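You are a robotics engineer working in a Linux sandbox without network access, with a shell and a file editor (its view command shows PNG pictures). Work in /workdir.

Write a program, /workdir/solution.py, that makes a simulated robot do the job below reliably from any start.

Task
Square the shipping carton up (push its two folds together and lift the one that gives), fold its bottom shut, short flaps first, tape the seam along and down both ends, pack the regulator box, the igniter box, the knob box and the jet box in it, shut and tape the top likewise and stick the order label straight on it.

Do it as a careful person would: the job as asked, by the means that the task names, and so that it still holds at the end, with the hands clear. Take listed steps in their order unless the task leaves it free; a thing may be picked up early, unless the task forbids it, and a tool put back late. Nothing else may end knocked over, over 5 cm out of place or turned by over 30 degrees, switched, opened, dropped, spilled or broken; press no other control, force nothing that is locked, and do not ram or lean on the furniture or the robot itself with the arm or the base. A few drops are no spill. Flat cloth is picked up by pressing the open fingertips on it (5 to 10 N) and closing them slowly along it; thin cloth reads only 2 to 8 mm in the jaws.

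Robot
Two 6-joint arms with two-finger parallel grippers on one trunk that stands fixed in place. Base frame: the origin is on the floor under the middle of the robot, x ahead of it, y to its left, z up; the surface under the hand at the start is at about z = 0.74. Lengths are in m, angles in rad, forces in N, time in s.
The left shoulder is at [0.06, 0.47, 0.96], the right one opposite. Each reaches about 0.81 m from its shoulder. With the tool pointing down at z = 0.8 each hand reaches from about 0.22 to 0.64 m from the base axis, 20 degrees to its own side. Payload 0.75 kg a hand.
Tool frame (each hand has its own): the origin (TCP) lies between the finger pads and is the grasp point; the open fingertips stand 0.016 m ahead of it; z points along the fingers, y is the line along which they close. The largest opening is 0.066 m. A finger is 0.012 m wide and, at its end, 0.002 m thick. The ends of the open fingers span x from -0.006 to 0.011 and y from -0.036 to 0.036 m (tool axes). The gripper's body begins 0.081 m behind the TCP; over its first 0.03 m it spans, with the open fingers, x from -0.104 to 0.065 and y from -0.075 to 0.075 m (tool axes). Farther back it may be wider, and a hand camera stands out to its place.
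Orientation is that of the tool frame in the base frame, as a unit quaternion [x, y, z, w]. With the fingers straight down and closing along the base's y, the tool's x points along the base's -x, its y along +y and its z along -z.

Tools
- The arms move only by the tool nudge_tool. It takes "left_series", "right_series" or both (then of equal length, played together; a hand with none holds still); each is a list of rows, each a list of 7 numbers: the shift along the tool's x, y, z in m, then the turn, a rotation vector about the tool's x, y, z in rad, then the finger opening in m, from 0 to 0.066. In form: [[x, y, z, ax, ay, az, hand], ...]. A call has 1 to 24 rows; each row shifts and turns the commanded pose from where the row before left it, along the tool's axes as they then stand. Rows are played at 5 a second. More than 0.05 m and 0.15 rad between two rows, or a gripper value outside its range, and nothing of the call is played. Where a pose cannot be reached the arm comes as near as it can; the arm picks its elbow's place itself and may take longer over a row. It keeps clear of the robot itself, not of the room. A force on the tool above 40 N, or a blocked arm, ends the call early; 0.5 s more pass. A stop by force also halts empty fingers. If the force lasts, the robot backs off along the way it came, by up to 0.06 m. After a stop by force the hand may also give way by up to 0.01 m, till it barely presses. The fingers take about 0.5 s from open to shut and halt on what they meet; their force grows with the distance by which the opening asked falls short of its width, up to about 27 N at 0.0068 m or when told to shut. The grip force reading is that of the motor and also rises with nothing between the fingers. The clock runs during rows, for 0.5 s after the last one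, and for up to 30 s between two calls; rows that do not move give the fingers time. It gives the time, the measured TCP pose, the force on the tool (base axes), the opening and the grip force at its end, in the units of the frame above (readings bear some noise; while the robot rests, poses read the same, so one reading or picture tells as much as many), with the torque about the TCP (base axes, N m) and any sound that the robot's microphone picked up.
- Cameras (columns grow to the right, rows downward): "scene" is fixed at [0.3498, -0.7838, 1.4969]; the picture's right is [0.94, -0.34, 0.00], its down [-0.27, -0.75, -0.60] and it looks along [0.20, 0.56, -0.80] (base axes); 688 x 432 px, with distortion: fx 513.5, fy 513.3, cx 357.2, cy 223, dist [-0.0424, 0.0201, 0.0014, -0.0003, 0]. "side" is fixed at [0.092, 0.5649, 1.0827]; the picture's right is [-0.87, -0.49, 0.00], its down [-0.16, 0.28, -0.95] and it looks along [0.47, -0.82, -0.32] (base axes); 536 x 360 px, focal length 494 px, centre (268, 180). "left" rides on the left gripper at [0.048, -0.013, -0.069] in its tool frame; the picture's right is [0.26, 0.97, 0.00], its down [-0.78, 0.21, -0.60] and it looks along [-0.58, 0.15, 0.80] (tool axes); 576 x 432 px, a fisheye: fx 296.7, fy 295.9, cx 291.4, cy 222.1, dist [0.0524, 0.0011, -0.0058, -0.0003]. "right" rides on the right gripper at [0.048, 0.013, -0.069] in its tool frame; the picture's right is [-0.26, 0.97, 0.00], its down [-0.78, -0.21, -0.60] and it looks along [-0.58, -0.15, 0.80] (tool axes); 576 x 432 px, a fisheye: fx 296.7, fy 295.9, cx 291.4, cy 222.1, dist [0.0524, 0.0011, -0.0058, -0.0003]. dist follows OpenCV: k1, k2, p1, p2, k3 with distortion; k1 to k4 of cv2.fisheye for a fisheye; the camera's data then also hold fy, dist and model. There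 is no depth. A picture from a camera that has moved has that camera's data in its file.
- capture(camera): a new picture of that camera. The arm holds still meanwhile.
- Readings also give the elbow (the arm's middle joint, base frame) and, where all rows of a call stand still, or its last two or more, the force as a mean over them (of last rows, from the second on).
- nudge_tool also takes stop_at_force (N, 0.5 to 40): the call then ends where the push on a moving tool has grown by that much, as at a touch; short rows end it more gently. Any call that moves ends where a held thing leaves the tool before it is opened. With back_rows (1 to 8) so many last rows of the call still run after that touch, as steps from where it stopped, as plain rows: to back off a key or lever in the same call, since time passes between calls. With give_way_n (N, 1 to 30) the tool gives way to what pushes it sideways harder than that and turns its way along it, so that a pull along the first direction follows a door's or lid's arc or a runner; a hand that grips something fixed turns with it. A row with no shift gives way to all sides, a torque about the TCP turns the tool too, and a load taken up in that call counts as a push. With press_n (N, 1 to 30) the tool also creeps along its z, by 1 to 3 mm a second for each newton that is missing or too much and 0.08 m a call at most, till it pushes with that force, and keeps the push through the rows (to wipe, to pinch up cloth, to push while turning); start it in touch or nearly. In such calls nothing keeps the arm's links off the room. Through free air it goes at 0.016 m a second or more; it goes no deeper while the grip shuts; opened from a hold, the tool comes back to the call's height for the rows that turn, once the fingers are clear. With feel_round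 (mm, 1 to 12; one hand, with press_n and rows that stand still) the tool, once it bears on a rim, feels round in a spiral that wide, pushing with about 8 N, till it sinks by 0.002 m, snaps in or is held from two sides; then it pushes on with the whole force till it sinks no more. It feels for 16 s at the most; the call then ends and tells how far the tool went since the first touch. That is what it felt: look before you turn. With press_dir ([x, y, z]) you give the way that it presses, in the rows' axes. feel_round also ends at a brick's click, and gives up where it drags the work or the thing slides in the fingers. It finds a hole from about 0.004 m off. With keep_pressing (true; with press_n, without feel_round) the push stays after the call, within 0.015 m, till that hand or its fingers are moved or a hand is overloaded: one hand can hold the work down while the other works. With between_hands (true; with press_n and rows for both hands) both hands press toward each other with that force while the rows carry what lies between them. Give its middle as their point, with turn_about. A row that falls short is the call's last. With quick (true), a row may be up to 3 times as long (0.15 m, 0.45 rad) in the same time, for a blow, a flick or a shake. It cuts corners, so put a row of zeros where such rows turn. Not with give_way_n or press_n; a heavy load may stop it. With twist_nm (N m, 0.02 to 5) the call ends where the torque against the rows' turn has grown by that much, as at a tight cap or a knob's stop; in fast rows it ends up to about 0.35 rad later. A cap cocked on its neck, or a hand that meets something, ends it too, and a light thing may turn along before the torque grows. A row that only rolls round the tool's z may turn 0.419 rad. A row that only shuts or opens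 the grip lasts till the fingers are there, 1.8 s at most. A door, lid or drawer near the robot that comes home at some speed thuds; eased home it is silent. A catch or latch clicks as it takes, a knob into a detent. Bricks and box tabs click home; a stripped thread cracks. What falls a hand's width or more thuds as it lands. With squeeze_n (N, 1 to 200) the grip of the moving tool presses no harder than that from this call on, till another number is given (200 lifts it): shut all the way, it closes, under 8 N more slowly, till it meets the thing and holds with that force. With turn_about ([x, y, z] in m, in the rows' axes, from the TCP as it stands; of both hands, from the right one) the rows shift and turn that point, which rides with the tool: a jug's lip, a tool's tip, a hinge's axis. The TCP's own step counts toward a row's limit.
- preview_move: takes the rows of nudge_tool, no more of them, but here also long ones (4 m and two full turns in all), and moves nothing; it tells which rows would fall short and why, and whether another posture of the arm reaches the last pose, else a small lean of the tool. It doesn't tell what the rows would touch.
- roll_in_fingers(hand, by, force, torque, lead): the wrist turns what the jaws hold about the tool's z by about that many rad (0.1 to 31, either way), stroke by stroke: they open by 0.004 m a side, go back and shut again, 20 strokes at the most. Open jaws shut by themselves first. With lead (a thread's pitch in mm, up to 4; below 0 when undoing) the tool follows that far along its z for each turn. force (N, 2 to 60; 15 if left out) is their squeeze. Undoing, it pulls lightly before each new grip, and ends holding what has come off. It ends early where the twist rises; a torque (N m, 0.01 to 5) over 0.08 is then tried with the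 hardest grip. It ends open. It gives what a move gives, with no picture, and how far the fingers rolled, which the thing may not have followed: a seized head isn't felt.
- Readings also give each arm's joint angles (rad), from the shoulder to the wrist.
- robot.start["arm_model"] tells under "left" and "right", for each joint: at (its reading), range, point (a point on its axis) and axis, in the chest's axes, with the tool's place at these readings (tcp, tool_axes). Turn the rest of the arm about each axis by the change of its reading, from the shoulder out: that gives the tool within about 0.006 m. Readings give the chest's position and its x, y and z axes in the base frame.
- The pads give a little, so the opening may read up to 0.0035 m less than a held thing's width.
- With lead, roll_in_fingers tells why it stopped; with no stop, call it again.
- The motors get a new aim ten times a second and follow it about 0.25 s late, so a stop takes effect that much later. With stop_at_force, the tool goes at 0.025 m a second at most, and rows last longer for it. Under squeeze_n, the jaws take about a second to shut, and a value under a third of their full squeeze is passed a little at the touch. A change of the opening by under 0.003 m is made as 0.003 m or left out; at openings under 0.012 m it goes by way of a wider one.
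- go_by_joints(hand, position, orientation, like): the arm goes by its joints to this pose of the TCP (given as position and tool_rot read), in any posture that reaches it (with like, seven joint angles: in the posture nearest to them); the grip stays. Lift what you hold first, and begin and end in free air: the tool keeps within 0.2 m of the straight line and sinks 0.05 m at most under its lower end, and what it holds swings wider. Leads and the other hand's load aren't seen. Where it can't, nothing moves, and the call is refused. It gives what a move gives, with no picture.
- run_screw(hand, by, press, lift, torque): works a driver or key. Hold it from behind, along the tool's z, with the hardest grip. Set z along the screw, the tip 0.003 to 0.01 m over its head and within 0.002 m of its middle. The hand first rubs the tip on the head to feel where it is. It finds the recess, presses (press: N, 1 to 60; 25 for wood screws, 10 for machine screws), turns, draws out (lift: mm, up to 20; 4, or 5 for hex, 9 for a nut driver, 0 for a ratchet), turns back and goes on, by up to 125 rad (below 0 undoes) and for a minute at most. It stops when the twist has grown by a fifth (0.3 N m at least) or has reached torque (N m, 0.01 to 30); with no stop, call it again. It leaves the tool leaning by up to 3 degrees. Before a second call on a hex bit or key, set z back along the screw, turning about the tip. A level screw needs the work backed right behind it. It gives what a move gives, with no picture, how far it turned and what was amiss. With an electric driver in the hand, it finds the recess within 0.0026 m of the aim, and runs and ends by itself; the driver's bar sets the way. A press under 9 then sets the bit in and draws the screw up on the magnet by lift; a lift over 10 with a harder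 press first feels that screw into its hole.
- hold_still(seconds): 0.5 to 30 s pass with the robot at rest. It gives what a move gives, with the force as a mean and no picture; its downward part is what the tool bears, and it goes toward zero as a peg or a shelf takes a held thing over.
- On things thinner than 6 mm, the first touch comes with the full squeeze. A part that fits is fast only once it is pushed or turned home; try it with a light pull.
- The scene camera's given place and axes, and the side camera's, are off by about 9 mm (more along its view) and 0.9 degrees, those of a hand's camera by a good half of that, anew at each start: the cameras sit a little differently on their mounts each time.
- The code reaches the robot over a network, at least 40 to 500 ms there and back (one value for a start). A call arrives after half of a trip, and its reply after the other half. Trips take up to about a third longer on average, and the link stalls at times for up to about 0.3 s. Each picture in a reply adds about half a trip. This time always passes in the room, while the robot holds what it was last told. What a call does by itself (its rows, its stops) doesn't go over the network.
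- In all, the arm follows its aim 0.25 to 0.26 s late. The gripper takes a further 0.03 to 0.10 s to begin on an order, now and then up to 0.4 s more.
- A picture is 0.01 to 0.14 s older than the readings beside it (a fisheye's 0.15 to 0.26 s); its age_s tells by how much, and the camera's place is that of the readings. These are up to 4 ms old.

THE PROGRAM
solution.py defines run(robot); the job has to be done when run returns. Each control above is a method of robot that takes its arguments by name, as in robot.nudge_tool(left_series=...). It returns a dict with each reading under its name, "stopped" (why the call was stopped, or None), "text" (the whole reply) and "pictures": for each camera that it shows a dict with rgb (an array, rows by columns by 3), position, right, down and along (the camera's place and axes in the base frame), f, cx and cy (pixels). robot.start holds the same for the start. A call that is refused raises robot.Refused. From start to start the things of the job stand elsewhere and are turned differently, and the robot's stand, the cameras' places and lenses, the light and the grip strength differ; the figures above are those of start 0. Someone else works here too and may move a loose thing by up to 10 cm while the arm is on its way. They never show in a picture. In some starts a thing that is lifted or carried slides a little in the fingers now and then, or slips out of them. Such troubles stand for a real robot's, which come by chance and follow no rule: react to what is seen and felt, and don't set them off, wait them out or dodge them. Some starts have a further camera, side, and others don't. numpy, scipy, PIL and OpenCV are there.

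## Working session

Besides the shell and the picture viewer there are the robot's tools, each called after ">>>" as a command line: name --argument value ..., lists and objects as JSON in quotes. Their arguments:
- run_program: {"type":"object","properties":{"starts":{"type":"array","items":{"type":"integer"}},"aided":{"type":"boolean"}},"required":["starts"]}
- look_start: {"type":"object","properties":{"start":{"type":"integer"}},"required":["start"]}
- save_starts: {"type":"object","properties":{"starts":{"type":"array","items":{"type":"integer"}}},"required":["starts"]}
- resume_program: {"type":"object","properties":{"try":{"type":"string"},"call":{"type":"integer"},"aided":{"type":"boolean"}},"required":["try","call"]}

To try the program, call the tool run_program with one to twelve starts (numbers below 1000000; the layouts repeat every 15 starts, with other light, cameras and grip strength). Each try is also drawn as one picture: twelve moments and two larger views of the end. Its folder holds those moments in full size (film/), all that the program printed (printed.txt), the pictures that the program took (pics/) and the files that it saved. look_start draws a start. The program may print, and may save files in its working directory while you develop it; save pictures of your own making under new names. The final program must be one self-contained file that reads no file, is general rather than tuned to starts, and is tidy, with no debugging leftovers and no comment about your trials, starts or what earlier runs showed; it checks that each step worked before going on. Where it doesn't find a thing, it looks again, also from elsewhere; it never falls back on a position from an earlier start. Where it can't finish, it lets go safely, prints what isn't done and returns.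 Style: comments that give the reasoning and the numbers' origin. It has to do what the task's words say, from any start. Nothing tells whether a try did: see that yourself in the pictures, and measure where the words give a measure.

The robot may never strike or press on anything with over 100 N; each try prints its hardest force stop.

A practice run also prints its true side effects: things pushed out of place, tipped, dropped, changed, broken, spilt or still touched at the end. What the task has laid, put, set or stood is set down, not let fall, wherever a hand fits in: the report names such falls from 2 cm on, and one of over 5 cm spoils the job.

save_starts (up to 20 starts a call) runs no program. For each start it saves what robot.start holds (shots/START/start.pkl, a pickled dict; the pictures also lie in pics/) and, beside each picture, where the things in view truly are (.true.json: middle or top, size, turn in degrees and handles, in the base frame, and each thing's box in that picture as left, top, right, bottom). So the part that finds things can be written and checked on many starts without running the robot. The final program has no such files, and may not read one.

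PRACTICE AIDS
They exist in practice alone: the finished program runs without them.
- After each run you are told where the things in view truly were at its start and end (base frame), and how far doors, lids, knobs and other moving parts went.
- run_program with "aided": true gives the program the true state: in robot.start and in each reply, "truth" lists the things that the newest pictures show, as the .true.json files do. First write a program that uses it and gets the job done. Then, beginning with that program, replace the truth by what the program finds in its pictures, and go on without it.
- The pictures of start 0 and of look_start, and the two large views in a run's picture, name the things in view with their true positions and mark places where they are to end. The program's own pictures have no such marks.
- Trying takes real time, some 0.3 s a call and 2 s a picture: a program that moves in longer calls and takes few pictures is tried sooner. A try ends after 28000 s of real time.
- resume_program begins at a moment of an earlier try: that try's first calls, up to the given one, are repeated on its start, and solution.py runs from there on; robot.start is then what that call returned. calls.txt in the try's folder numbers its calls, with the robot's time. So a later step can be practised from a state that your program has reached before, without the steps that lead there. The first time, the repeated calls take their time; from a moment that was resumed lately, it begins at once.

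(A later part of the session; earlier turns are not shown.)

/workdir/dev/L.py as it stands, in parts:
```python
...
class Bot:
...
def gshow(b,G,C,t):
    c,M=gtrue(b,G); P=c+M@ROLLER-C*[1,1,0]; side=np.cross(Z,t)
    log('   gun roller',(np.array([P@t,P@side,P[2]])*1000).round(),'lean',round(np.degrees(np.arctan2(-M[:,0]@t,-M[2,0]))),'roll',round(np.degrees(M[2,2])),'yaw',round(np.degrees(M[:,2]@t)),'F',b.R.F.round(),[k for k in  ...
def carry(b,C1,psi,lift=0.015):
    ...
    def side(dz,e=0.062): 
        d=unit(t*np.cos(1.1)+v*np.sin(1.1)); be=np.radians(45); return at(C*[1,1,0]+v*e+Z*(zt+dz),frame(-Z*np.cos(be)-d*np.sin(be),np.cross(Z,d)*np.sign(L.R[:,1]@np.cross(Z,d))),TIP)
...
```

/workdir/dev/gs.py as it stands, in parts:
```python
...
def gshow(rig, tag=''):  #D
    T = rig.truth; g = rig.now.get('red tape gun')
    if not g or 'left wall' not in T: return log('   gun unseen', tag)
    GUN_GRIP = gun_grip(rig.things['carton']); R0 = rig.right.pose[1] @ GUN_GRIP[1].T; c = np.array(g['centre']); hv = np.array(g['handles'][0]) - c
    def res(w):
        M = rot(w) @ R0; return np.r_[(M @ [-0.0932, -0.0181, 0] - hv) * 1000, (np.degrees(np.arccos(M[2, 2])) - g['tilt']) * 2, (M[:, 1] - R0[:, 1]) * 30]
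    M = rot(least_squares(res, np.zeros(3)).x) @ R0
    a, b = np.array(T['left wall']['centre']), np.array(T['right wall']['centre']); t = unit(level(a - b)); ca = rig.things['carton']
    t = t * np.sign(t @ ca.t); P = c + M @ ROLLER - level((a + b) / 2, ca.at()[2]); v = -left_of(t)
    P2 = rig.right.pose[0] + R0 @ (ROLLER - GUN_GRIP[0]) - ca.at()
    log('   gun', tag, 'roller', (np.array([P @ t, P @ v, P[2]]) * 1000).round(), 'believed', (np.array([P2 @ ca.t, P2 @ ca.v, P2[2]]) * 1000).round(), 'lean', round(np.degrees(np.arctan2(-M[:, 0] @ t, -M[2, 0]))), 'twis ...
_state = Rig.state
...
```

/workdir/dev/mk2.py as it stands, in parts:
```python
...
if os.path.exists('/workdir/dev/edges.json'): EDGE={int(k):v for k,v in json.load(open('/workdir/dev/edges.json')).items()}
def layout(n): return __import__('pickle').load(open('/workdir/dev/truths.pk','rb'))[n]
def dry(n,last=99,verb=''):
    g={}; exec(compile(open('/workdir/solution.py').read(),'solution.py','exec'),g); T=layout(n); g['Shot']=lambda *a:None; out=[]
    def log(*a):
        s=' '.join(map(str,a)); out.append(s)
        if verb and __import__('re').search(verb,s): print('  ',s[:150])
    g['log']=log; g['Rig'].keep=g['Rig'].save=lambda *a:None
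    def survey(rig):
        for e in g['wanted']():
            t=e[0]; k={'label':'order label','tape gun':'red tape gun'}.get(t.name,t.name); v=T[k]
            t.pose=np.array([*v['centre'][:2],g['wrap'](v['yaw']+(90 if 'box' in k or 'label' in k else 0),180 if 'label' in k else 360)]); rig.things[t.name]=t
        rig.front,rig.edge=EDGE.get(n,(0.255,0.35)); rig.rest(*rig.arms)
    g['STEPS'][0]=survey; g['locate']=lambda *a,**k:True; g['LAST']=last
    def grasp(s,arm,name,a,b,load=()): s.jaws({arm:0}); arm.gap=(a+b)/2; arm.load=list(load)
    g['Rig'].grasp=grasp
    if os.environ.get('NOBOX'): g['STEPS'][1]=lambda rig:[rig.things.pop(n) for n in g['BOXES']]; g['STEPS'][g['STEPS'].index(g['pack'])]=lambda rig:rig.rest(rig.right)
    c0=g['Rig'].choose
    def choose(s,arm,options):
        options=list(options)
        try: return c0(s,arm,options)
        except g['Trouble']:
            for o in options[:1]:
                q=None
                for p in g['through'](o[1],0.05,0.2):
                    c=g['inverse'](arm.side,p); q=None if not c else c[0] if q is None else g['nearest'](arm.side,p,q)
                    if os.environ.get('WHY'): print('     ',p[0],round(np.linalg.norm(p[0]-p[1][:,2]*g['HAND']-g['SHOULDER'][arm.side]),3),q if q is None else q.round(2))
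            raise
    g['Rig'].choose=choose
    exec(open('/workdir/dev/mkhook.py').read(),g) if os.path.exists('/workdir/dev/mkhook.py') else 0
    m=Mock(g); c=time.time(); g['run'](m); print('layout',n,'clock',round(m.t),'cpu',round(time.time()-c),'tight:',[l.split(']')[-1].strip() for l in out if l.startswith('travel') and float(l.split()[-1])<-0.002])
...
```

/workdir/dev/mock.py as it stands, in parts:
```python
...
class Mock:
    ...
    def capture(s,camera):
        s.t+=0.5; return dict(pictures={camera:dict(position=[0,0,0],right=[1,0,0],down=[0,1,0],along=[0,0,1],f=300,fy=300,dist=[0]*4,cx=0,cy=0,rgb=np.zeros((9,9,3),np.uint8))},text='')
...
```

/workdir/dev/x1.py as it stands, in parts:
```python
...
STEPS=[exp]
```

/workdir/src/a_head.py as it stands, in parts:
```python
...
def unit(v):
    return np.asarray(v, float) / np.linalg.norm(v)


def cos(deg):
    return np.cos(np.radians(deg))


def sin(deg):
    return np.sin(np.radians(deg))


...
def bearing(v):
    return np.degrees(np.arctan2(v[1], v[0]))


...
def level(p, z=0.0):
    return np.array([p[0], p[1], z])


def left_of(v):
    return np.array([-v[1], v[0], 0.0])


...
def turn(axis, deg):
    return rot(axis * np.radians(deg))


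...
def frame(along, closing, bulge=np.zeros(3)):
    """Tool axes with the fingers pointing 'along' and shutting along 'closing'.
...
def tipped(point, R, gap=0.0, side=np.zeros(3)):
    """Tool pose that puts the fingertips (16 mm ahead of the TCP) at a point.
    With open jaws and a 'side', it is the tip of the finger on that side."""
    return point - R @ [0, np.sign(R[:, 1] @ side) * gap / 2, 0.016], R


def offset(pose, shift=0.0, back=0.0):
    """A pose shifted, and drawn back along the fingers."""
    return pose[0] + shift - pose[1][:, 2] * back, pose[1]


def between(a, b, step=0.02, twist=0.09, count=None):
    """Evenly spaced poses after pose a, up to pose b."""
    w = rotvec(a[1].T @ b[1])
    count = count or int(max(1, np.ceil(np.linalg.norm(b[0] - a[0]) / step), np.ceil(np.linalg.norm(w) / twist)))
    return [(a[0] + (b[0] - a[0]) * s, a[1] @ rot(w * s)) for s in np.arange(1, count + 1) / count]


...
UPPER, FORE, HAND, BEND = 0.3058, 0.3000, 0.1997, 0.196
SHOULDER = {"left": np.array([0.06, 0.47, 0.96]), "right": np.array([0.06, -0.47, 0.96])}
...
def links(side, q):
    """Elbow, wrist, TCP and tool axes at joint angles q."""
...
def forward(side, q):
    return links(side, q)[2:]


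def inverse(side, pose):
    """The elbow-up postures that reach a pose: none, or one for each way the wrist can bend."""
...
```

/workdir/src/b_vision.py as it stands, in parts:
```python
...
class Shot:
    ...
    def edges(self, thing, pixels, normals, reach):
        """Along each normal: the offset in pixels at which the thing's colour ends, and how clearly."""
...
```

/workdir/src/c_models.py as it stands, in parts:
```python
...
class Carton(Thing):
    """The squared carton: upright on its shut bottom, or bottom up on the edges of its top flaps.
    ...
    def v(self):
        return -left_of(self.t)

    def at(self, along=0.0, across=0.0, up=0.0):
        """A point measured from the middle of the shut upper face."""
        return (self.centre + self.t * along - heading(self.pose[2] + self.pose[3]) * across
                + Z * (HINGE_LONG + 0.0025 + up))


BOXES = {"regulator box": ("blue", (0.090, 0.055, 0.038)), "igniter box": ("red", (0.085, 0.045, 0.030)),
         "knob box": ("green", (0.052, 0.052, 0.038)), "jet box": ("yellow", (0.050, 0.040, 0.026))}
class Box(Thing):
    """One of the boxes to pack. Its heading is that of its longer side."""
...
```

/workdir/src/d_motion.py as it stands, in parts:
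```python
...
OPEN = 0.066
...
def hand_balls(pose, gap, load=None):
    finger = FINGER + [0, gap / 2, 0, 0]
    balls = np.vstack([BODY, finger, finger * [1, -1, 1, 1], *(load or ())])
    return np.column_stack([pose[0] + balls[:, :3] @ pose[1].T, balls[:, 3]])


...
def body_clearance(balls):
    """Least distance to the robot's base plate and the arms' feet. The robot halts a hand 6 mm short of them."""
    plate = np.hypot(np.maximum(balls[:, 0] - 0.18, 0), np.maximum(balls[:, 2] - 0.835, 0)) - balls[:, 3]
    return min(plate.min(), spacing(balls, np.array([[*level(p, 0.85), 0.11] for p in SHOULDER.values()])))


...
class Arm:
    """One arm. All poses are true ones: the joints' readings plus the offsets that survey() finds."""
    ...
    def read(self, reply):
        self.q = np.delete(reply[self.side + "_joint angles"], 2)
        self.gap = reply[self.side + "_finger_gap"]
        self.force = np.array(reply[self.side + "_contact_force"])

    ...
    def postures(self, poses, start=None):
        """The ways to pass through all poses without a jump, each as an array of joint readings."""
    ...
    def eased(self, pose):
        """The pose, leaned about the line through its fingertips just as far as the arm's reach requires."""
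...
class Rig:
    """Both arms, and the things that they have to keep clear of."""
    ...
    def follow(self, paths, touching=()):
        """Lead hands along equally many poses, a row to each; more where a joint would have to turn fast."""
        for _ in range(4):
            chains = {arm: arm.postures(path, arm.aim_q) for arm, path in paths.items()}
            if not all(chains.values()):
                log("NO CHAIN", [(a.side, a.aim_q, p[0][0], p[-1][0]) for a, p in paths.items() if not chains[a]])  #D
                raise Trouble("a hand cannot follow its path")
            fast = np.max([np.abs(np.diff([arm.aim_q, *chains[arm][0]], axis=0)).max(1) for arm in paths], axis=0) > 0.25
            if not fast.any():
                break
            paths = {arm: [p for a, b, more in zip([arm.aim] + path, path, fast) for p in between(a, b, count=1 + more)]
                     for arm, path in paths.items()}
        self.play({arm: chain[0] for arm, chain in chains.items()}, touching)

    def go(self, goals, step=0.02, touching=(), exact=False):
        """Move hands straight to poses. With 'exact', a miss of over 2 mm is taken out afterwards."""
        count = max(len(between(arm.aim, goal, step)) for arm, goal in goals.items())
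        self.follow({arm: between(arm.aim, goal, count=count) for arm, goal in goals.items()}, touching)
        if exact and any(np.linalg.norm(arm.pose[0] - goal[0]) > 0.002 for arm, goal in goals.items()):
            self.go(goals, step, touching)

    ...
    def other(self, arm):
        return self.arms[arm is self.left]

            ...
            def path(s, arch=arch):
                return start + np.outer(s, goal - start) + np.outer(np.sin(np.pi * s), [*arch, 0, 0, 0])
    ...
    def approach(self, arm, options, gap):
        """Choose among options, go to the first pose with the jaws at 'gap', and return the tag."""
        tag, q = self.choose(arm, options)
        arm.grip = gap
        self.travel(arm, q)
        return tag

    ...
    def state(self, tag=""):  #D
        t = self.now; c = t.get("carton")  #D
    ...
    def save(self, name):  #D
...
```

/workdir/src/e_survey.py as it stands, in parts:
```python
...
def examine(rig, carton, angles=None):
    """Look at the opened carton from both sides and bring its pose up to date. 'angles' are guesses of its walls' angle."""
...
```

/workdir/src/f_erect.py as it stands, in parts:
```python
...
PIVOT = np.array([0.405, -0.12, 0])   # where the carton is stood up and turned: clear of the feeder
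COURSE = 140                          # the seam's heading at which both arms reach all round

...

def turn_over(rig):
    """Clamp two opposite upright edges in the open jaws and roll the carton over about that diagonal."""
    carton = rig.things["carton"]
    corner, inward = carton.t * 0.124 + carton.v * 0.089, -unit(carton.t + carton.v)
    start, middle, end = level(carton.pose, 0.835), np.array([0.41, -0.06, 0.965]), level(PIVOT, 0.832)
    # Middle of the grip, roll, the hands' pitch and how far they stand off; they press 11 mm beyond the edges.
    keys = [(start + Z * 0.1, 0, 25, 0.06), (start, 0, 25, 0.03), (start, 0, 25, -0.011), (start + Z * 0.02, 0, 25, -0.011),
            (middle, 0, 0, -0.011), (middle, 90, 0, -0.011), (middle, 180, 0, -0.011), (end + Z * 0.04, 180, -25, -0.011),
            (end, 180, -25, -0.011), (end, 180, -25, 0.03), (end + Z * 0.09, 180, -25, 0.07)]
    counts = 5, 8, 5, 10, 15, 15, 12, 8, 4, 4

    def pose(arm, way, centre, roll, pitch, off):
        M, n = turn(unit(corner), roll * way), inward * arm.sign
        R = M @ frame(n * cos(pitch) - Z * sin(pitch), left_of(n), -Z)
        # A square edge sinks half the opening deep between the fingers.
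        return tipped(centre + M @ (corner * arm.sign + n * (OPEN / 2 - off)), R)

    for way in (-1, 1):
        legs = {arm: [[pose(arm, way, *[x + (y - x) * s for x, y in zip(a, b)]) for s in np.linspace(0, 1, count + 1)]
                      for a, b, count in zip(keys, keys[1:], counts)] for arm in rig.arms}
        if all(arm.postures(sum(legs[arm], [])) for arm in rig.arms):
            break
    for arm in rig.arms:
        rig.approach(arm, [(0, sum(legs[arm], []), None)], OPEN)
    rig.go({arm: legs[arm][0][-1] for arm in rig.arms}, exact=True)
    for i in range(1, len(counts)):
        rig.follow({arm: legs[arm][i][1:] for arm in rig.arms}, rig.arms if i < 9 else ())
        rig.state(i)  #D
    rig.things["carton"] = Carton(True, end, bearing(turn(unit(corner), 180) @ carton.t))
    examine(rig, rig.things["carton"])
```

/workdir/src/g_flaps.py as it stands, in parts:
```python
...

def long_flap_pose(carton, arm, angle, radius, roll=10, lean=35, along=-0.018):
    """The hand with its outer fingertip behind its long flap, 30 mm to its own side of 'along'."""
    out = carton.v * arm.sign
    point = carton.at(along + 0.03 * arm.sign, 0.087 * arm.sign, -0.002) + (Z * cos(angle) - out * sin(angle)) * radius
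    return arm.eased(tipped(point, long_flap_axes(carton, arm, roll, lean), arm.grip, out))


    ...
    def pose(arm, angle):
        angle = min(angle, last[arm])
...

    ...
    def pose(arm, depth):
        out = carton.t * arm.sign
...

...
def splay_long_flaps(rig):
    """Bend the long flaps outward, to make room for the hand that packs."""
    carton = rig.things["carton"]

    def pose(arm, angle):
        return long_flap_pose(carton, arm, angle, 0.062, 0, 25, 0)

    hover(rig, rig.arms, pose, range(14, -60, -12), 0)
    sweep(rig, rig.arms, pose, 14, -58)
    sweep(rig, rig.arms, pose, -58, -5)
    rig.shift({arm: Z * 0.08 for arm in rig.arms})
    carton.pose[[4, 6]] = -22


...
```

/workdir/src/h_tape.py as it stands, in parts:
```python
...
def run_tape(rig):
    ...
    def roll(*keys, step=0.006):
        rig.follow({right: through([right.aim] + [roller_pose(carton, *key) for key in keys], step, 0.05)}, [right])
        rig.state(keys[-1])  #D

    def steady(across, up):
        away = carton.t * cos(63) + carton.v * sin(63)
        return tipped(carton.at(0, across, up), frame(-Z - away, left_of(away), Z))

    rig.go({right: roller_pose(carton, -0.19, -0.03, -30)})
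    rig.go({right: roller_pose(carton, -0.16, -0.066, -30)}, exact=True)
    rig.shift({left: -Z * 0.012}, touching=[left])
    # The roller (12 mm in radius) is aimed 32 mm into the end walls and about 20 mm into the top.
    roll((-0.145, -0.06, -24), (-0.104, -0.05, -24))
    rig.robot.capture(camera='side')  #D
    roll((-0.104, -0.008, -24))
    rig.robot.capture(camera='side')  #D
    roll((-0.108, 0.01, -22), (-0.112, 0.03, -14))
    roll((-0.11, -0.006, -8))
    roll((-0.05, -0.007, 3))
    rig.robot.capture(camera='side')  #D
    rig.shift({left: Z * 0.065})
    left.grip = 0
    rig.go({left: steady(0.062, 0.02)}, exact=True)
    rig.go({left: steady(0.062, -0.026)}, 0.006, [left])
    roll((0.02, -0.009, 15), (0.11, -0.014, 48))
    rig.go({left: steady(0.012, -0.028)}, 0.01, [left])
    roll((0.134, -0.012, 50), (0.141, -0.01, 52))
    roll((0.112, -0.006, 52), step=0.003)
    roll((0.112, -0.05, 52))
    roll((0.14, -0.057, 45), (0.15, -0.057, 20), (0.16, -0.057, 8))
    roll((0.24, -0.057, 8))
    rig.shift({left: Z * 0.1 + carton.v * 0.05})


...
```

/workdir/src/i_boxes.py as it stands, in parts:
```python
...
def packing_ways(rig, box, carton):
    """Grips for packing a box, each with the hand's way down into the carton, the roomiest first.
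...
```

>>> resume_program --try "078_start3" --call 445 --aided true

```text
start 3: the program ran to its end; ended at 1023 s after 32 calls; force stops 0; side effects: spares back top is still touched; spares front top is still touched; sp gun is still touched; picture: runs/080_start3/film.png
truly, at the start (base frame, m): shipping carton middle [0.454, -0.134, 0.742], turned -90.0 degrees; regulator box middle [0.306, 0.097, 0.759], turned -164.0 degrees; shipping carton inside top [0.409, -0.134, 0.828], turned -90.0 degrees; igniter box middle [0.399, 0.242, 0.755], turned -28.0 degrees; knob box middle [0.455, 0.037, 0.759], turned 141.0 degrees; jet box middle [0.523, 0.246, 0.753], turned -146.0 degrees; order label middle [0.574, 0.142, 0.815], turned -90.0 degrees; shipping carton front bottom flap middle [0.36, -0.134, 0.742], turned to 0.0 degrees (shut 90.0, open 0.0); shipping carton left bottom flap middle [0.364, -0.098, 0.749], turned to 0.0 degrees (shut 90.0, open 0.0); shipping carton back bottom flap middle [0.36, -0.303, 0.752], turned to 0.0 degrees (shut 90.0, open 0.0); shipping carton left wall middle [0.454, -0.098, 0.749], turned to 2.0 degrees (shut 90.0, open 0.0); shipping carton back wall middle [0.454, -0.303, 0.752], turned to 178.0 degrees (shut 90.0, open 0.0); shipping carton right bottom flap middle [0.364, -0.339, 0.745], turned to -0.0 degrees (shut 90.0, open 0.0); shipping carton right wall middle [0.454, -0.339, 0.745], turned to 2.0 degrees (shut 90.0, open 0.0); shipping carton front top flap middle [0.548, -0.134, 0.742], turned to 0.0 degrees (shut 90.0, open 0.0); shipping carton left top flap middle [0.544, -0.098, 0.749], turned to 0.0 degrees (shut 90.0, open 0.0)
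truly, at the end (base frame, m): shipping carton middle [0.46, 0.024, 0.792], turned -45.0 degrees; igniter box middle [0.442, -0.082, 0.8], turned 46.0 degrees; order label middle [0.574, 0.142, 0.815], turned -90.0 degrees; shipping carton front top flap middle [0.429, -0.007, 0.843], turned to 90.3 degrees (shut 90.0, open 0.0); shipping carton back top flap middle [0.369, -0.07, 0.843], turned to 90.3 degrees (shut 90.0, open 0.0); shipping carton left top flap middle [0.344, 0.018, 0.839], turned to 90.0 degrees (shut 90.0, open 0.0); red tape gun middle [0.607, -0.246, 0.951], turned 135.0 degrees; shipping carton right top flap middle [0.454, -0.095, 0.839], turned to 90.0 degrees (shut 90.0, open 0.0); shipping carton back wall middle [0.339, -0.101, 0.792], turned to 91.1 degrees (shut 90.0, open 0.0); shipping carton left wall middle [0.313, 0.048, 0.792], turned to 88.9 degrees (shut 90.0, open 0.0); shipping carton right wall middle [0.485, -0.125, 0.792], turned to 88.9 degrees (shut 90.0, open 0.0); leaflet middle [0.813, -0.219, 0.873], turned -90.0 degrees; label feeder middle [0.6, 0.142, 0.777], turned -90.0 degrees
truly, parts that move: shipping carton front bottom flap turns from 90 (shut) to 0 (open) degrees: 0 at the start, 0 to 0 on the way, 0 at the end; shipping carton left bottom flap turns from 90 (shut) to 0 (open) degrees: 0 at the start, 0 to 0 on the way, 0 at the end; shipping carton back bottom flap turns from 90 (shut) to 0 (open) degrees: 0 at the start, 0 to 90 on the way, 90 at the end; shipping carton left wall turns from 90 (shut) to 0 (open) degrees: 2 at the start, 2 to 88.9 on the way, 88.9 at the end; shipping carton back wall turns from 90 (shut) to 0 (open) degrees: 178 at the start, 91.1 to 178 on the way, 91.1 at the end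; shipping carton right bottom flap turns from 90 (shut) to 0 (open) degrees: -0 at the start, -0 to -0 on the way, -0 at the end; shipping carton right wall turns from 90 (shut) to 0 (open) degrees: 2 at the start, 2 to 88.9 on the way, 88.9 at the end; shipping carton front top flap turns from 90 (shut) to 0 (open) degrees: 0 at the start, 0 to 90.3 on the way, 90.3 at the end
```

```bash
cd /workdir; dev/lg 'heard|gun roller|again' 50 | tr '\n' ';' | sed 's/gun roller//g; s/believed/b/g' ; python3 -c "
from PIL import Image; import glob
fs=sorted(glob.glob(sorted(glob.glob('runs/*'))[-1]+'/pics/*side.png'))
W=Image.new('RGB',(3*500,500))
for i,f in enumerate(fs[:8]): W.paste(Image.open(f).crop((230,140,330,240)).resize((500,500),Image.LANCZOS),(500*(i%4),450*(i//4)))
W.save('/tmp/m.png')"
```

```text
  [-150 0 -59] b [-148 -2 -61] le;  [-134 1 -53] b [-134 -1 -56] le; heard: rip;  [-133 0 -53] b [-127 -1 -51] le; heard: snap, rip;  [-134 -1 -51] b [-125 -4 -50] l;  [-134 1 -46] b [-125 -4 -44] le;  [-134 1 -41] b [-125 -3 -39] le; heard: rip;  [-133 0 -34] b [-125 -3 -32] le;  [-133 0 -29] b [-126 -4 -27] le;  [-135 -2 -24] b [-125 -4 -21] l; heard: rip;  [-132 -1 -18] b [-126 -4 -16] l;  [-194 1 -7] b [-191 -1 -6] lean;again at -35;  [-150 3 -37] b [-147 0 -36] lea; heard: snap, rip;  [-134 4 -38] b [-128 0 -37] lea;  [-133 1 -34] b [-127 -3 -31] le;  [-134 0 -26] b [-127 -4 -24] le; heard: rip;  [-133 -1 -18] b [-127 -4 -15] l;  [-196 0 -7] b [-192 -2 -7] lean;again at -45; heard: snap;  [-151 4 -48] b [-147 0 -46] lea; heard: rip;  [-133 4 -48] b [-128 0 -47] lea;  [-134 1 -45] b [-125 -3 -41] le; heard: rip;  [-134 1 -38] b [-125 -3 -34] le;  [-133 0 -27] b [-125 -4 -24] le;  [-134 -1 -19] b [-125 -4 -16] l; heard: rip;  [-195 0 -8] b [-192 -2 -6] lean;
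```

View /tmp/m.png

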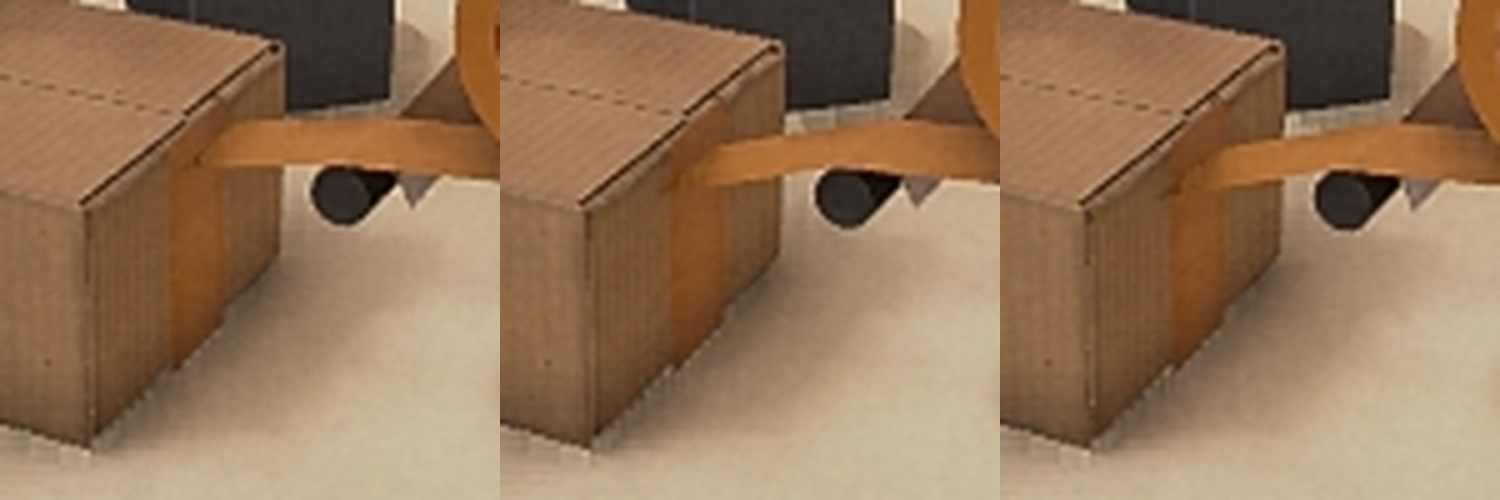

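```bash
cd /workdir; python3 - <<'E'
def sub(f,a,b):
    s=open(f).read(); assert s.count(a)>=1,(f,a); open(f,'w').write(s.replace(a,b))
f='src/h_tape.py'
sub(f,"    rig.robot.capture(camera='side')  #D\n","")
sub(f,"-0.16, -0.066, -30","-0.16, -0.052, -30")
sub(f,"roll((-0.145, -0.06, -24), (-0.104, -0.05, -24))","roll((-0.145, -0.047, -24), (-0.104, -0.043, -24))")
sub(f,"roll((0.112, -0.05, 52))","roll((0.112, -0.04, 52))")
sub(f,"-0.057","-0.046")
f='src/g_flaps.py'
sub(f,'''def long_flap_pose(carton, arm, angle, radius, roll=10, lean=35, along=-0.018):
    """The hand with its outer fingertip behind its long flap, 30 mm to its own side of 'along'."""
    out = carton.v * arm.sign
    point = carton.at(along + 0.03 * arm.sign, 0.087''','''def long_flap_pose(carton, arm, angle, radius, roll=10, lean=35, stagger=1):
    """The hand with its outer fingertip behind its long flap. Staggered along the seam, the hands can pass each other."""
    out = carton.v * arm.sign
    point = carton.at(stagger * (0.03 * arm.sign - 0.018), 0.087''')
sub(f,'''"""Bend the long flaps outward, to make room for the hand that packs."""''','''"""Bend the long flaps outward, to make room for the hand that packs. Pushes in one line do not turn the carton."""''')
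E
cat > dev/scan.py <<'E'
"""dry run of the carton steps with the carton set down off its station"""
import sys,os,io,contextlib,numpy as np
sys.path.insert(0,'/workdir/dev'); import mk2
os.environ['NOBOX']='1'
n=int(sys.argv[1])
for d in eval(sys.argv[2]):
    open('/workdir/dev/mkhook.py','w').write(f'''
_carry=carry
def carry2(rig):
    _carry(rig); c=rig.things['carton']; c.pose[:3]+=np.array({list(d)})*[0.001,0.001,1]
    if c.upright:
        for name in BOXES:
            if not packing_ways(rig,Box(name),Carton(True,c.pose,c.pose[2],90,(-22,0,-22,0))): print('NOPACK',name,end=' ')
STEPS[:]=[carry2 if s is carry else s for s in STEPS]
_play=Rig.play
def play(s,chains,touching=()):
    for a,c in chains.items():
        if a in touching:
            c=np.array(c); st=[f.function for f in __import__('inspect').stack(0) if f.function in ('fold_short_flaps','crease_short_flaps','splay_long_flaps','fold_long_flaps','run_tape','stick_label','turn_over')]
            if st:
                k=st[0][:6]+('T' if getattr(s.things['carton'],'upright',0) else 'B')+a.side[0]; r=max(np.linalg.norm(links(a.side,q)[1]-SHOULDER[a.side]) for q in c)
                o=WORST.get(k,(9,0)); WORST[k]=(min(o[0],np.abs(c[:,4]).min()),max(o[1],r))
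    _play(s,chains,touching)
Rig.play=play; WORST={{}}; __import__('builtins').WORST=WORST
''')
    print(d,end=' '); 
    try: mk2.dry(n,99,'NO CHAIN')
    finally: os.remove('/workdir/dev/mkhook.py')
    print('     ',*[f"{k}:{v[0]:.2f}/{v[1]*1000:.0f}" for k,v in WORST.items() if v[0]<0.22 or v[1]>0.565])
E
dev/cfg None 99; python3 dev/scan.py 8 '[(0,0,a) for a in (-3,0,3,6,9)]'; python3 dev/scan.py 3 '[(0,0,a) for a in (-3,0,3,6,9)]'
```

```text
(0, 0, -3) layout 8 clock 868 cpu 4 tight: []
      fold_sBr:1.46/583 creaseBr:1.52/583 fold_lBr:1.40/566 run_taBr:0.33/575 fold_sTr:1.46/583 fold_lTr:1.18/570 run_taTr:0.30/584
(0, 0, 0) layout 8 clock 862 cpu 5 tight: []
      fold_sBr:1.44/583 creaseBl:1.16/567 creaseBr:1.50/583 fold_lBr:1.46/575 fold_sTr:1.45/583 fold_lTr:1.23/580 run_taTr:0.30/565
(0, 0, 3)    NO CHAIN [('right', array([ 0.581,  0.814,  0.846,  0.632,  1.527, -1.905]), array([ 0.462, -0.075,  0.951]), array([ 0.485, -0.107,  1.03 ]))]
Not done from 'fold_long_flaps' on: a hand cannot follow its path
layout 8 clock 218 cpu 1 tight: []
      fold_sBr:1.43/583 creaseBl:1.17/570 creaseBr:1.47/583 fold_lBr:1.53/583
(0, 0, 6)    NO CHAIN [('right', array([ 0.583,  0.864,  0.747,  0.621,  1.591, -1.916]), array([ 0.465, -0.073,  0.951]), array([ 0.489, -0.103,  1.03 ]))]
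Not done from 'fold_long_flaps' on: a hand cannot follow its path
layout 8 clock 218 cpu 1 tight: []
      fold_sBr:1.40/583 creaseBl:1.19/572 creaseBr:1.43/582 fold_lBr:1.55/583
(0, 0, 9)    NO CHAIN [('right', array([ 0.65 ,  0.825,  0.751,  0.423,  1.549, -1.885]), array([ 0.463, -0.068,  0.953]), array([ 0.479, -0.09 ,  1.039]))]
Not done from 'fold_long_flaps' on: a hand cannot follow its path
layout 8 clock 218 cpu 1 tight: []
      fold_sBr:1.38/583 creaseBl:1.20/576 creaseBr:1.40/583 fold_lBr:1.52/583
(0, 0, -3) layout 3 clock 883 cpu 5 tight: []
      fold_sBr:1.58/583 creaseBr:1.42/582 fold_sTr:1.36/583 run_taTr:0.26/570
(0, 0, 0) layout 3 clock 880 cpu 6 tight: []
      fold_sBr:1.59/583 creaseBl:1.16/565 creaseBr:1.45/582 fold_sTr:1.41/583
(0, 0, 3) layout 3 clock 879 cpu 6 tight: []
      fold_sBr:1.58/583 creaseBl:1.18/568 creaseBr:1.47/581 fold_sTr:1.45/583
(0, 0, 6) Not done from 'turn_over' on: the right hand cannot reach
layout 3 clock 410 cpu 3 tight: []
      fold_sBr:1.55/583 creaseBl:1.19/572 creaseBr:1.50/582
(0, 0, 9) Not done from 'turn_over' on: the right hand cannot reach
layout 3 clock 410 cpu 3 tight: []
      fold_sBr:1.53/583 creaseBl:1.20/575 creaseBr:1.54/583 fold_lBr:1.53/569
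```

```bash
cd /workdir; python3 - <<'E'
def sub(f,a,b):
    s=open(f).read(); assert s.count(a)>=1,(f,a); open(f,'w').write(s.replace(a,b))
sub('src/d_motion.py','''            chains = {arm: arm.postures(path, arm.aim_q) for arm, path in paths.items()}
''','''            paths = {arm: path if arm.load is not None or arm.postures(path, arm.aim_q) else list(map(arm.eased, path))
                     for arm, path in paths.items()}
            chains = {arm: arm.postures(path, arm.aim_q) for arm, path in paths.items()}
''')
E
dev/cfg None 99; WHY=1 python3 dev/scan.py 3 '[(0,0,6)]' | awk 'NR%3==1' | cut -c1-120 | head -40
```

```text
(0, 0, 6)       [ 0.451 -0.219  0.942] 0.437 [0.17 0.47 1.73 1.2  1.34 0.99]
      [ 0.448 -0.201  0.882] 0.432 [0.21 0.59 1.75 1.26 1.26 0.85]
      [ 0.445 -0.189  0.842] 0.434 [0.24 0.69 1.74 1.31 1.21 0.77]
      [ 0.442 -0.174  0.842] 0.435 [0.28 0.69 1.74 1.33 1.19 0.78]
      [ 0.439 -0.159  0.842] 0.436 [0.31 0.69 1.73 1.36 1.17 0.79]
      [ 0.437 -0.149  0.842] 0.437 [0.33 0.7  1.72 1.37 1.16 0.79]
      [ 0.437 -0.149  0.854] 0.437 [0.33 0.67 1.73 1.36 1.16 0.82]
      [ 0.437 -0.149  0.862] 0.436 [0.33 0.65 1.73 1.35 1.17 0.84]
      [ 0.444 -0.157  0.893] 0.438 [0.29 0.64 1.72 1.42 1.29 0.82]
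      [ 0.45  -0.165  0.924] 0.441 [0.26 0.63 1.7  1.49 1.4  0.82]
      [ 0.456 -0.173  0.955] 0.445 [0.23 0.63 1.69 1.56 1.51 0.83]
      [ 0.458 -0.176  0.965] 0.447 [0.22 0.62 1.68 1.58 1.54 0.94]
      [ 0.457 -0.176  0.963] 0.449 [0.22 0.61 1.67 1.53 1.52 1.28]
      [ 0.457 -0.176  0.962] 0.454 [0.22 0.61 1.64 1.48 1.51 1.62]
      [ 0.456 -0.176  0.961] 0.461 [0.23 0.61 1.61 1.43 1.52 1.96]
      [ 0.454 -0.177  0.961] 0.47 [0.23 0.63 1.56 1.39 1.55 2.3 ]
      [ 0.453 -0.177  0.96 ] 0.475 [0.23 0.64 1.53 1.37 1.58 2.52]
      [ 0.452 -0.178  0.961] 0.484 [0.23 0.67 1.49 1.35 1.63 2.85]
      [ 0.451 -0.178  0.961] 0.491 [ 0.23  0.7   1.45 -1.8  -1.68  0.03]
      [ 0.45  -0.178  0.962] 0.497 [ 0.24  0.73  1.41 -1.79 -1.73  0.35]
      [ 0.449 -0.179  0.964] 0.501 [ 0.24  0.76  1.39 -1.77 -1.77  0.66]
      [ 0.449 -0.179  0.965] 0.502 [ 0.24  0.78  1.38 -1.73 -1.8   0.96]
      [ 0.448 -0.189  0.951] 0.499 [ 0.22  0.77  1.4  -1.8  -1.77  0.94]
      [ 0.447 -0.204  0.929] 0.494 [ 0.2   0.75  1.43 -1.91 -1.72  0.9 ]
      [ 0.446 -0.218  0.908] 0.488 [ 0.18  0.74  1.47 -2.01 -1.66  0.87]
      [ 0.444 -0.233  0.886] 0.481 [ 0.16  0.72  1.5  -2.1  -1.59  0.84]
      [ 0.443 -0.237  0.874] 0.479 [ 0.16  0.73  1.51 -2.13 -1.56  0.82]
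      [ 0.443 -0.237  0.859] 0.479 [ 0.16  0.76  1.51 -2.13 -1.54  0.8 ]
      [ 0.443 -0.237  0.844] 0.48 [ 0.16  0.79  1.51 -2.13 -1.53  0.77]
      [ 0.449 -0.246  0.839] 0.484 [ 0.14  0.81  1.49 -2.14 -1.54  0.77]
      [ 0.464 -0.273  0.839] 0.496 [ 0.08  0.84  1.42 -2.18 -1.6   0.77]
      [ 0.474 -0.29   0.884] 0.504 [ 0.04  0.78  1.37 -2.19 -1.69  0.85]
Not done from 'turn_over' on: the right hand cannot reach
```

```bash
cd /workdir; cat > /tmp/t6.py <<'E'
exec(open('/workdir/dev/vt.py').read())
arms=Arm('left'),Arm('right')
def legs_of(carton,way,middle,end,arm):
    corner, inward = carton.t * 0.124 + carton.v * 0.089, -unit(carton.t + carton.v)
    start = level(carton.pose, 0.835)
    keys = [(start + Z * 0.1, 0, 25, 0.06), (start, 0, 25, 0.03), (start, 0, 25, -0.011), (start + Z * 0.02, 0, 25, -0.011),
            (middle, 0, 0, -0.011), (middle, 90, 0, -0.011), (middle, 180, 0, -0.011), (end + Z * 0.04, 180, -25, -0.011),
            (end, 180, -25, -0.011), (end, 180, -25, 0.03), (end + Z * 0.09, 180, -25, 0.07)]
    def pose(arm, way, centre, roll, pitch, off):
        M, n = turn(unit(corner), roll * way), inward * arm.sign
        R = M @ frame(n * cos(pitch) - Z * sin(pitch), left_of(n), -Z)
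        return tipped(centre + M @ (corner * arm.sign + n * (OPEN / 2 - off)), R)
    return [pose(arm, way, *[x + (y - x) * s for x, y in zip(a, b)]) for a, b in zip(keys, keys[1:]) for s in np.linspace(0, 1, 6)]
for st in ((0.39,-0.035),(0.42,-0.02),(0.39,-0.07)):
 for co in (134,140,143,146,150):
  c=Carton(False,st,co); out=[]
  for arm in arms:
    P=legs_of(c,-1,np.array([0.41,-0.06,0.965]),level(PIVOT,0.832),arm); ch=arm.postures(P)
    q=[min(inverse(arm.side,p),key=lambda k:-k[4],default=np.full(6,np.nan)) for p in P]
    out.append(f"{arm.side[0]} ok{len(ch)} r{max(np.linalg.norm(offset(p,back=HAND)[0]-SHOULDER[arm.side]) for p in P):.3f} body{min(body_clearance(hand_balls(p,OPEN)) for p in P):.3f} q5 {np.nanmin(np.array(q)[:,4]):.2f} {np.nanmax(np.array(q)[:,4]):.2f} q6 {np.nanmin(np.array(q)[:,5]):.2f} {np.nanmax(np.array(q)[:,5]):.2f}")
  print(st,co,*out)
E
python3 /tmp/t6.py
```

```text
(0.39, -0.035) 134 l ok1 r0.406 body0.108 q5 0.54 1.23 q6 -2.76 0.89 r ok1 r0.441 body0.162 q5 1.00 1.68 q6 -2.47 0.90
(0.39, -0.035) 140 l ok1 r0.393 body0.087 q5 0.48 1.17 q6 -2.91 0.83 r ok1 r0.479 body0.184 q5 1.07 1.75 q6 -2.42 0.94
(0.39, -0.035) 143 l ok1 r0.388 body0.077 q5 0.47 1.14 q6 -2.99 0.80 r ok1 r0.498 body0.195 q5 1.11 1.79 q6 -2.40 0.96
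(0.39, -0.035) 146 l ok0 r0.384 body0.067 q5 -0.66 1.12 q6 -3.05 0.76 r ok1 r0.516 body0.206 q5 1.16 1.83 q6 -2.38 0.99
(0.39, -0.035) 150 l ok0 r0.382 body0.056 q5 -1.03 1.09 q6 -2.78 0.68 r ok1 r0.540 body0.218 q5 1.22 1.88 q6 -2.35 1.02
(0.42, -0.02) 134 l ok1 r0.406 body0.108 q5 0.54 1.23 q6 -2.76 0.93 r ok1 r0.441 body0.191 q5 1.00 1.68 q6 -2.47 0.96
(0.42, -0.02) 140 l ok1 r0.393 body0.087 q5 0.48 1.17 q6 -2.91 0.87 r ok1 r0.479 body0.211 q5 1.08 1.75 q6 -2.42 1.01
(0.42, -0.02) 143 l ok1 r0.388 body0.077 q5 0.47 1.14 q6 -2.99 0.84 r ok1 r0.498 body0.217 q5 1.12 1.79 q6 -2.40 1.03
(0.42, -0.02) 146 l ok0 r0.384 body0.067 q5 -0.66 1.12 q6 -3.05 0.81 r ok1 r0.516 body0.224 q5 1.17 1.83 q6 -2.38 1.06
(0.42, -0.02) 150 l ok0 r0.382 body0.056 q5 -1.03 1.09 q6 -2.78 0.75 r ok1 r0.540 body0.233 q5 1.24 1.88 q6 -2.35 1.10
(0.39, -0.07) 134 l ok1 r0.406 body0.108 q5 0.54 1.23 q6 -2.76 0.92 r ok1 r0.441 body0.162 q5 1.05 1.68 q6 -2.47 0.87
(0.39, -0.07) 140 l ok1 r0.393 body0.087 q5 0.48 1.17 q6 -2.91 0.85 r ok1 r0.479 body0.184 q5 1.12 1.75 q6 -2.42 0.91
(0.39, -0.07) 143 l ok1 r0.388 body0.077 q5 0.47 1.14 q6 -2.99 0.81 r ok1 r0.498 body0.195 q5 1.16 1.79 q6 -2.40 0.93
(0.39, -0.07) 146 l ok0 r0.384 body0.067 q5 -0.66 1.12 q6 -3.05 0.76 r ok1 r0.516 body0.206 q5 1.20 1.83 q6 -2.38 0.95
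(0.39, -0.07) 150 l ok0 r0.382 body0.056 q5 -1.03 1.09 q6 -2.78 0.66 r ok1 r0.540 body0.218 q5 1.26 1.88 q6 -2.35 0.98
```

```bash
cd /workdir; python3 - <<'E'
def sub(f,a,b):
    s=open(f).read(); assert s.count(a)>=1,(f,a); open(f,'w').write(s.replace(a,b))
f='src/f_erect.py'
sub(f,"COURSE = 140 ","COURSE = 142 ")
s=open(f).read(); a=s.index('def turn_over(')
s=s[:a]+'''def turn_over(rig):
    """Clamp two opposite upright edges in the open jaws and roll the carton over about that diagonal."""
    carton = rig.things["carton"]
    corner, inward = carton.t * 0.124 + carton.v * 0.089, -unit(carton.t + carton.v)
    start, middle, end = level(carton.pose, 0.835), np.array([0.41, -0.06, 0.965]), level(PIVOT, 0.832)
    swing = 138 - carton.pose[2]   # At this heading both wrists can roll a half turn.
    # Middle of the grip, swing, roll, the hands' pitch and how far they stand off; they press 11 mm beyond the edges.
    keys = [(start + Z * 0.1, 0, 0, 25, 0.06), (start, 0, 0, 25, 0.03), (start, 0, 0, 25, -0.011),
            (start + Z * 0.02, 0, 0, 25, -0.011), (middle, swing, 0, 0, -0.011), (middle, swing, 90, 0, -0.011),
            (middle, swing, 180, 0, -0.011), (end + Z * 0.04, swing, 180, -25, -0.011), (end, swing, 180, -25, -0.011),
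            (end, swing, 180, -25, 0.03), (end + Z * 0.09, swing, 180, -25, 0.07)]
    counts = 5, 8, 5, 10, 15, 15, 12, 8, 4, 4

    def pose(arm, centre, swing, roll, pitch, off):
        M, n = turn(Z, swing) @ turn(unit(corner), -roll), inward * arm.sign
        R = M @ frame(n * cos(pitch) - Z * sin(pitch), left_of(n), -Z)
        # A square edge sinks half the opening deep between the fingers.
        return tipped(centre + M @ (corner * arm.sign + n * (OPEN / 2 - off)), R)

    legs = {arm: [[pose(arm, *[x + (y - x) * s for x, y in zip(a, b)]) for s in np.linspace(0, 1, count + 1)]
                  for a, b, count in zip(keys, keys[1:], counts)] for arm in rig.arms}
    for arm in rig.arms:
        rig.approach(arm, [(0, sum(legs[arm], []), None)], OPEN)
    rig.go({arm: legs[arm][0][-1] for arm in rig.arms}, exact=True)
    for i in range(1, len(counts)):
        rig.follow({arm: legs[arm][i][1:] for arm in rig.arms}, rig.arms if i < 9 else ())
        rig.state(i)  #D
    rig.things["carton"] = Carton(True, end, bearing(turn(unit(corner), 180) @ carton.t) + swing)
    examine(rig, rig.things["carton"])


'''
open(f,'w').write(s)
E
dev/cfg None 99; (python3 dev/scan.py 8 '[(0,0,a) for a in (-4,0,4)]+[(10,10,0),(-10,10,0),(10,-10,0)]' > /tmp/o1 &  python3 dev/scan.py 3 '[(0,0,a) for a in (-4,0,4)]+[(10,10,0),(-10,-10,0),(10,-10,0)]' >/tmp/o2; wait); cat /tmp/o1 /tmp/o2 | cut -c1-200
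```

```text
(0, 0, -4) layout 8 clock 869 cpu 4 tight: []
      fold_sBr:1.45/583 creaseBl:1.16/565 creaseBr:1.52/583 fold_lBr:1.42/569 run_taBr:0.33/569 fold_sTr:1.46/583 fold_lTr:1.20/574 run_taTr:0.30/578
(0, 0, 0)    NO CHAIN [('right', array([ 0.579,  0.797,  0.877,  0.632,  1.505, -1.899]), array([ 0.461, -0.076,  0.951]), array([ 0.484, -0.109,  1.03 ]))]
Not done from 'fold_long_flaps' on: a hand cannot follow its path
layout 8 clock 219 cpu 1 tight: []
      fold_sBr:1.43/583 creaseBl:1.17/569 creaseBr:1.47/583 fold_lBr:1.51/581
(0, 0, 4)    NO CHAIN [('right', array([ 0.583,  0.864,  0.747,  0.621,  1.591, -1.916]), array([ 0.463, -0.072,  0.952]), array([ 0.489, -0.103,  1.03 ]))]
Not done from 'fold_long_flaps' on: a hand cannot follow its path
layout 8 clock 218 cpu 1 tight: []
      fold_sBr:1.40/583 creaseBl:1.19/572 creaseBr:1.43/582 fold_lBr:1.55/583
(10, 10, 0)    NO CHAIN [('right', array([ 0.605,  0.851,  0.749,  0.565,  1.531, -1.832]), array([ 0.468, -0.063,  0.953]), array([ 0.489, -0.095,  1.033]))]
Not done from 'fold_long_flaps' on: a hand cannot follow its path
layout 8 clock 219 cpu 1 tight: []
      fold_sBr:1.36/583 creaseBl:1.16/566 creaseBr:1.41/583 fold_lBr:1.49/595
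(-10, 10, 0) layout 8 clock 870 cpu 4 tight: []
      fold_sBr:1.43/583 creaseBr:1.48/582 fold_lBr:1.48/579 fold_sTr:1.45/583 fold_lTr:1.25/582
(10, -10, 0)    NO CHAIN [('right', array([ 0.556,  0.813,  0.846,  0.632,  1.531, -1.911]), array([ 0.471, -0.086,  0.951]), array([ 0.493, -0.118,  1.03 ]))]
Not done from 'fold_long_flaps' on: a hand cannot follow its path
layout 8 clock 218 cpu 1 tight: []
      fold_sBr:1.43/583 creaseBl:1.20/581 creaseBr:1.47/583 fold_lBr:1.53/583
(0, 0, -4) layout 3 clock 884 cpu 6 tight: []
      fold_sBr:1.60/583 creaseBr:1.43/582 fold_sTr:1.38/583
(0, 0, 0) layout 3 clock 885 cpu 5 tight: []
      fold_sBr:1.59/583 creaseBl:1.17/567 creaseBr:1.46/583 fold_sTr:1.44/583
(0, 0, 4) MOCK out of reach right [ 0.537 -0.101  1.143] [ 0.6  0.2  1.6 -0.5 -0.  -1. ]
Not done from 'stick_label' on: a pose was out of reach
layout 3 clock 803 cpu 5 tight: []Traceback (most recent call last):
  File "/workdir/dev/scan.py", line 28, in <module>
    finally: os.remove('/workdir/dev/mkhook.py')
             ~~~~~~~~~^^^^^^^^^^^^^^^^^^^^^^^^^^
FileNotFoundError: [Errno 2] No such file or directory: '/workdir/dev/mkhook.py'
```

```bash
cd /workdir; python3 - <<'E'
s=open('dev/scan.py').read().replace("open('/workdir/dev/mkhook.py','w').write(f'''","mk2.HOOK=(f'''").replace("""    try: mk2.dry(n,99,'NO CHAIN')
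    finally: os.remove('/workdir/dev/mkhook.py')""","    mk2.dry(n,99,'NO CHAIN')")
open('dev/scan.py','w').write(s)
s=open('dev/mk2.py').read().replace("exec(open('/workdir/dev/mkhook.py').read(),g) if os.path.exists('/workdir/dev/mkhook.py') else 0","exec(HOOK,g)").replace("def layout(n)","HOOK=''\ndef layout(n)")
open('dev/mk2.py','w').write(s)
E
cat > /tmp/t7.py <<'E'
exec(open('/workdir/dev/vt.py').read())
a=Arm('right'); q=np.array([ 0.579,  0.797,  0.877,  0.632,  1.505, -1.899]); p=forward('right',q)
for g in between(p,offset(p,Z*0.03,0.08)):
    e=a.eased(g); print(g[0],e[0],np.linalg.norm(offset(g,back=HAND)[0]-SHOULDER['right']).round(3),np.linalg.norm(offset(e,back=HAND)[0]-SHOULDER['right']).round(3),inverse('right',e))
E
python3 /tmp/t7.py
```

```text
[ 0.461 -0.076  0.951] [ 0.461 -0.076  0.951] 0.575 0.575 [array([ 0.565,  0.792,  0.834,  0.63 ,  1.552, -1.882]), array([ 0.565,  0.792,  0.834, -2.511, -1.552,  1.26 ])]
[ 0.466 -0.083  0.966] [ 0.466 -0.083  0.966] 0.58 0.58 [array([ 0.551,  0.792,  0.782,  0.63 ,  1.603, -1.862]), array([ 0.551,  0.792,  0.782, -2.512, -1.603,  1.279])]
[ 0.47  -0.089  0.982] [ 0.469 -0.088  0.983] 0.585 0.583 [array([ 0.572,  0.758,  0.748,  0.522,  1.618, -1.812]), array([ 0.572,  0.758,  0.748, -2.62 , -1.618,  1.329])]
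[ 0.475 -0.096  0.998] [ 0.47  -0.092  1.001] 0.591 0.583 [array([ 0.679,  0.686,  0.748,  0.188,  1.588, -1.696]), array([ 0.679,  0.686,  0.748, -2.953, -1.588,  1.445])]
[ 0.479 -0.102  1.014] [ 0.479 -0.102  1.014] 0.597 0.597 [array([ 0.508,  0.839,  0.534,  0.645,  1.789, -1.777]), array([ 0.508,  0.839,  0.534, -2.497, -1.789,  1.365])]
[ 0.484 -0.109  1.029] [ 0.484 -0.109  1.029] 0.604 0.604 [array([ 0.494,  0.902,  0.359,  0.664,  1.886, -1.717])]
```

```bash
cd /workdir; python3 -c "
from PIL import Image
a=Image.open('runs/076_start3/pics/517_side.png').crop((360,50,536,290)).resize((704,960),Image.LANCZOS)
b=Image.open('start0/pics/000_scene.png'); b=b.resize((1032,648),Image.LANCZOS)
W=Image.new('RGB',(1736,960)); W.paste(a,(0,0)); W.paste(b,(704,0)); W.save('/tmp/m.png')"; grep -l -i leaflet dev/*.py | head; sed -n 1,60p dev/e33.py | cut -c1-220
```

```text
def lab(b,tag=''):
    for k in b.truth:
        if 'label' in k and 'feeder' not in k: log('   LABEL',tag,{x:y for x,y in b.truth[k].items() if x not in('name','box','size')},re.findall(r'heard.*',b.last['text']))
def run(robot):
    b=Bot(robot); b.load('058','b'); L,R=b.L,b.R; k=b.mem['k']; C=np.array([0.436,-0.088,0.929]); u=az(-41); v=az(49); T=C+v*0.044; log(T)
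    def tool(P,d,pitch,k=1):
        p=np.radians(pitch); z=d*np.cos(p)-Z*np.sin(p); return at(P,frame(z,Z*k),TIP)
    def pr(s,dz,e=0.0,g=0):
        return at(T+u*s+v*e+Z*dz,frame(-Z+v*0.5-u*0.15,u),TIP)
    _,ch=pick(R,[(0,[pr(0.04,0.08),pr(0.04,0),pr(-0.05,0)],0)]); R.grip=0; b.joints(R,*pr(0.06,0.14,-0.05),like=ch[0])
    b.shift(L,Z*0.13); b.go({L:tool(T-u*0.026+Z*0.075,u,22,k)},fix=1); b.snap('side'); lab(b)
    def seq(*hs):
        for h,s in hs: b.go({L:tool(T-u*s+Z*h,u,22,k)},step=0.005); b.snap('side'); lab(b,h)
    seq((0.05,0.026),(0.025,0.036),(0.008,0.04))
    b.go({R:pr(0.04,0.03)},fix=1); b.snap('right'); b.go({R:pr(0.04,-0.015)},step=0.005,touch=[R]); b.snap('side'); lab(b,'pressed'); b.save('a')
    b.jaws({L:0.008}); b.snap('side'); lab(b,'open')
    b.shift(L,-u*0.02,step=0.004); b.snap('side'); lab(b,'out'); b.shift(L,-u*0.04+Z*0.01,step=0.006); b.snap('side'); lab(b,'out'); b.shift(L,-u*0.06+Z*0.05)
    b.go({R:pr(-0.05,-0.012)},step=0.008,touch=[R]); b.shift(R,Z*0.1); b.snap('right'); b.shift(R,Z*0.05-v*0.1); b.snap('side'); lab(b,'end'); b.save('b')
```

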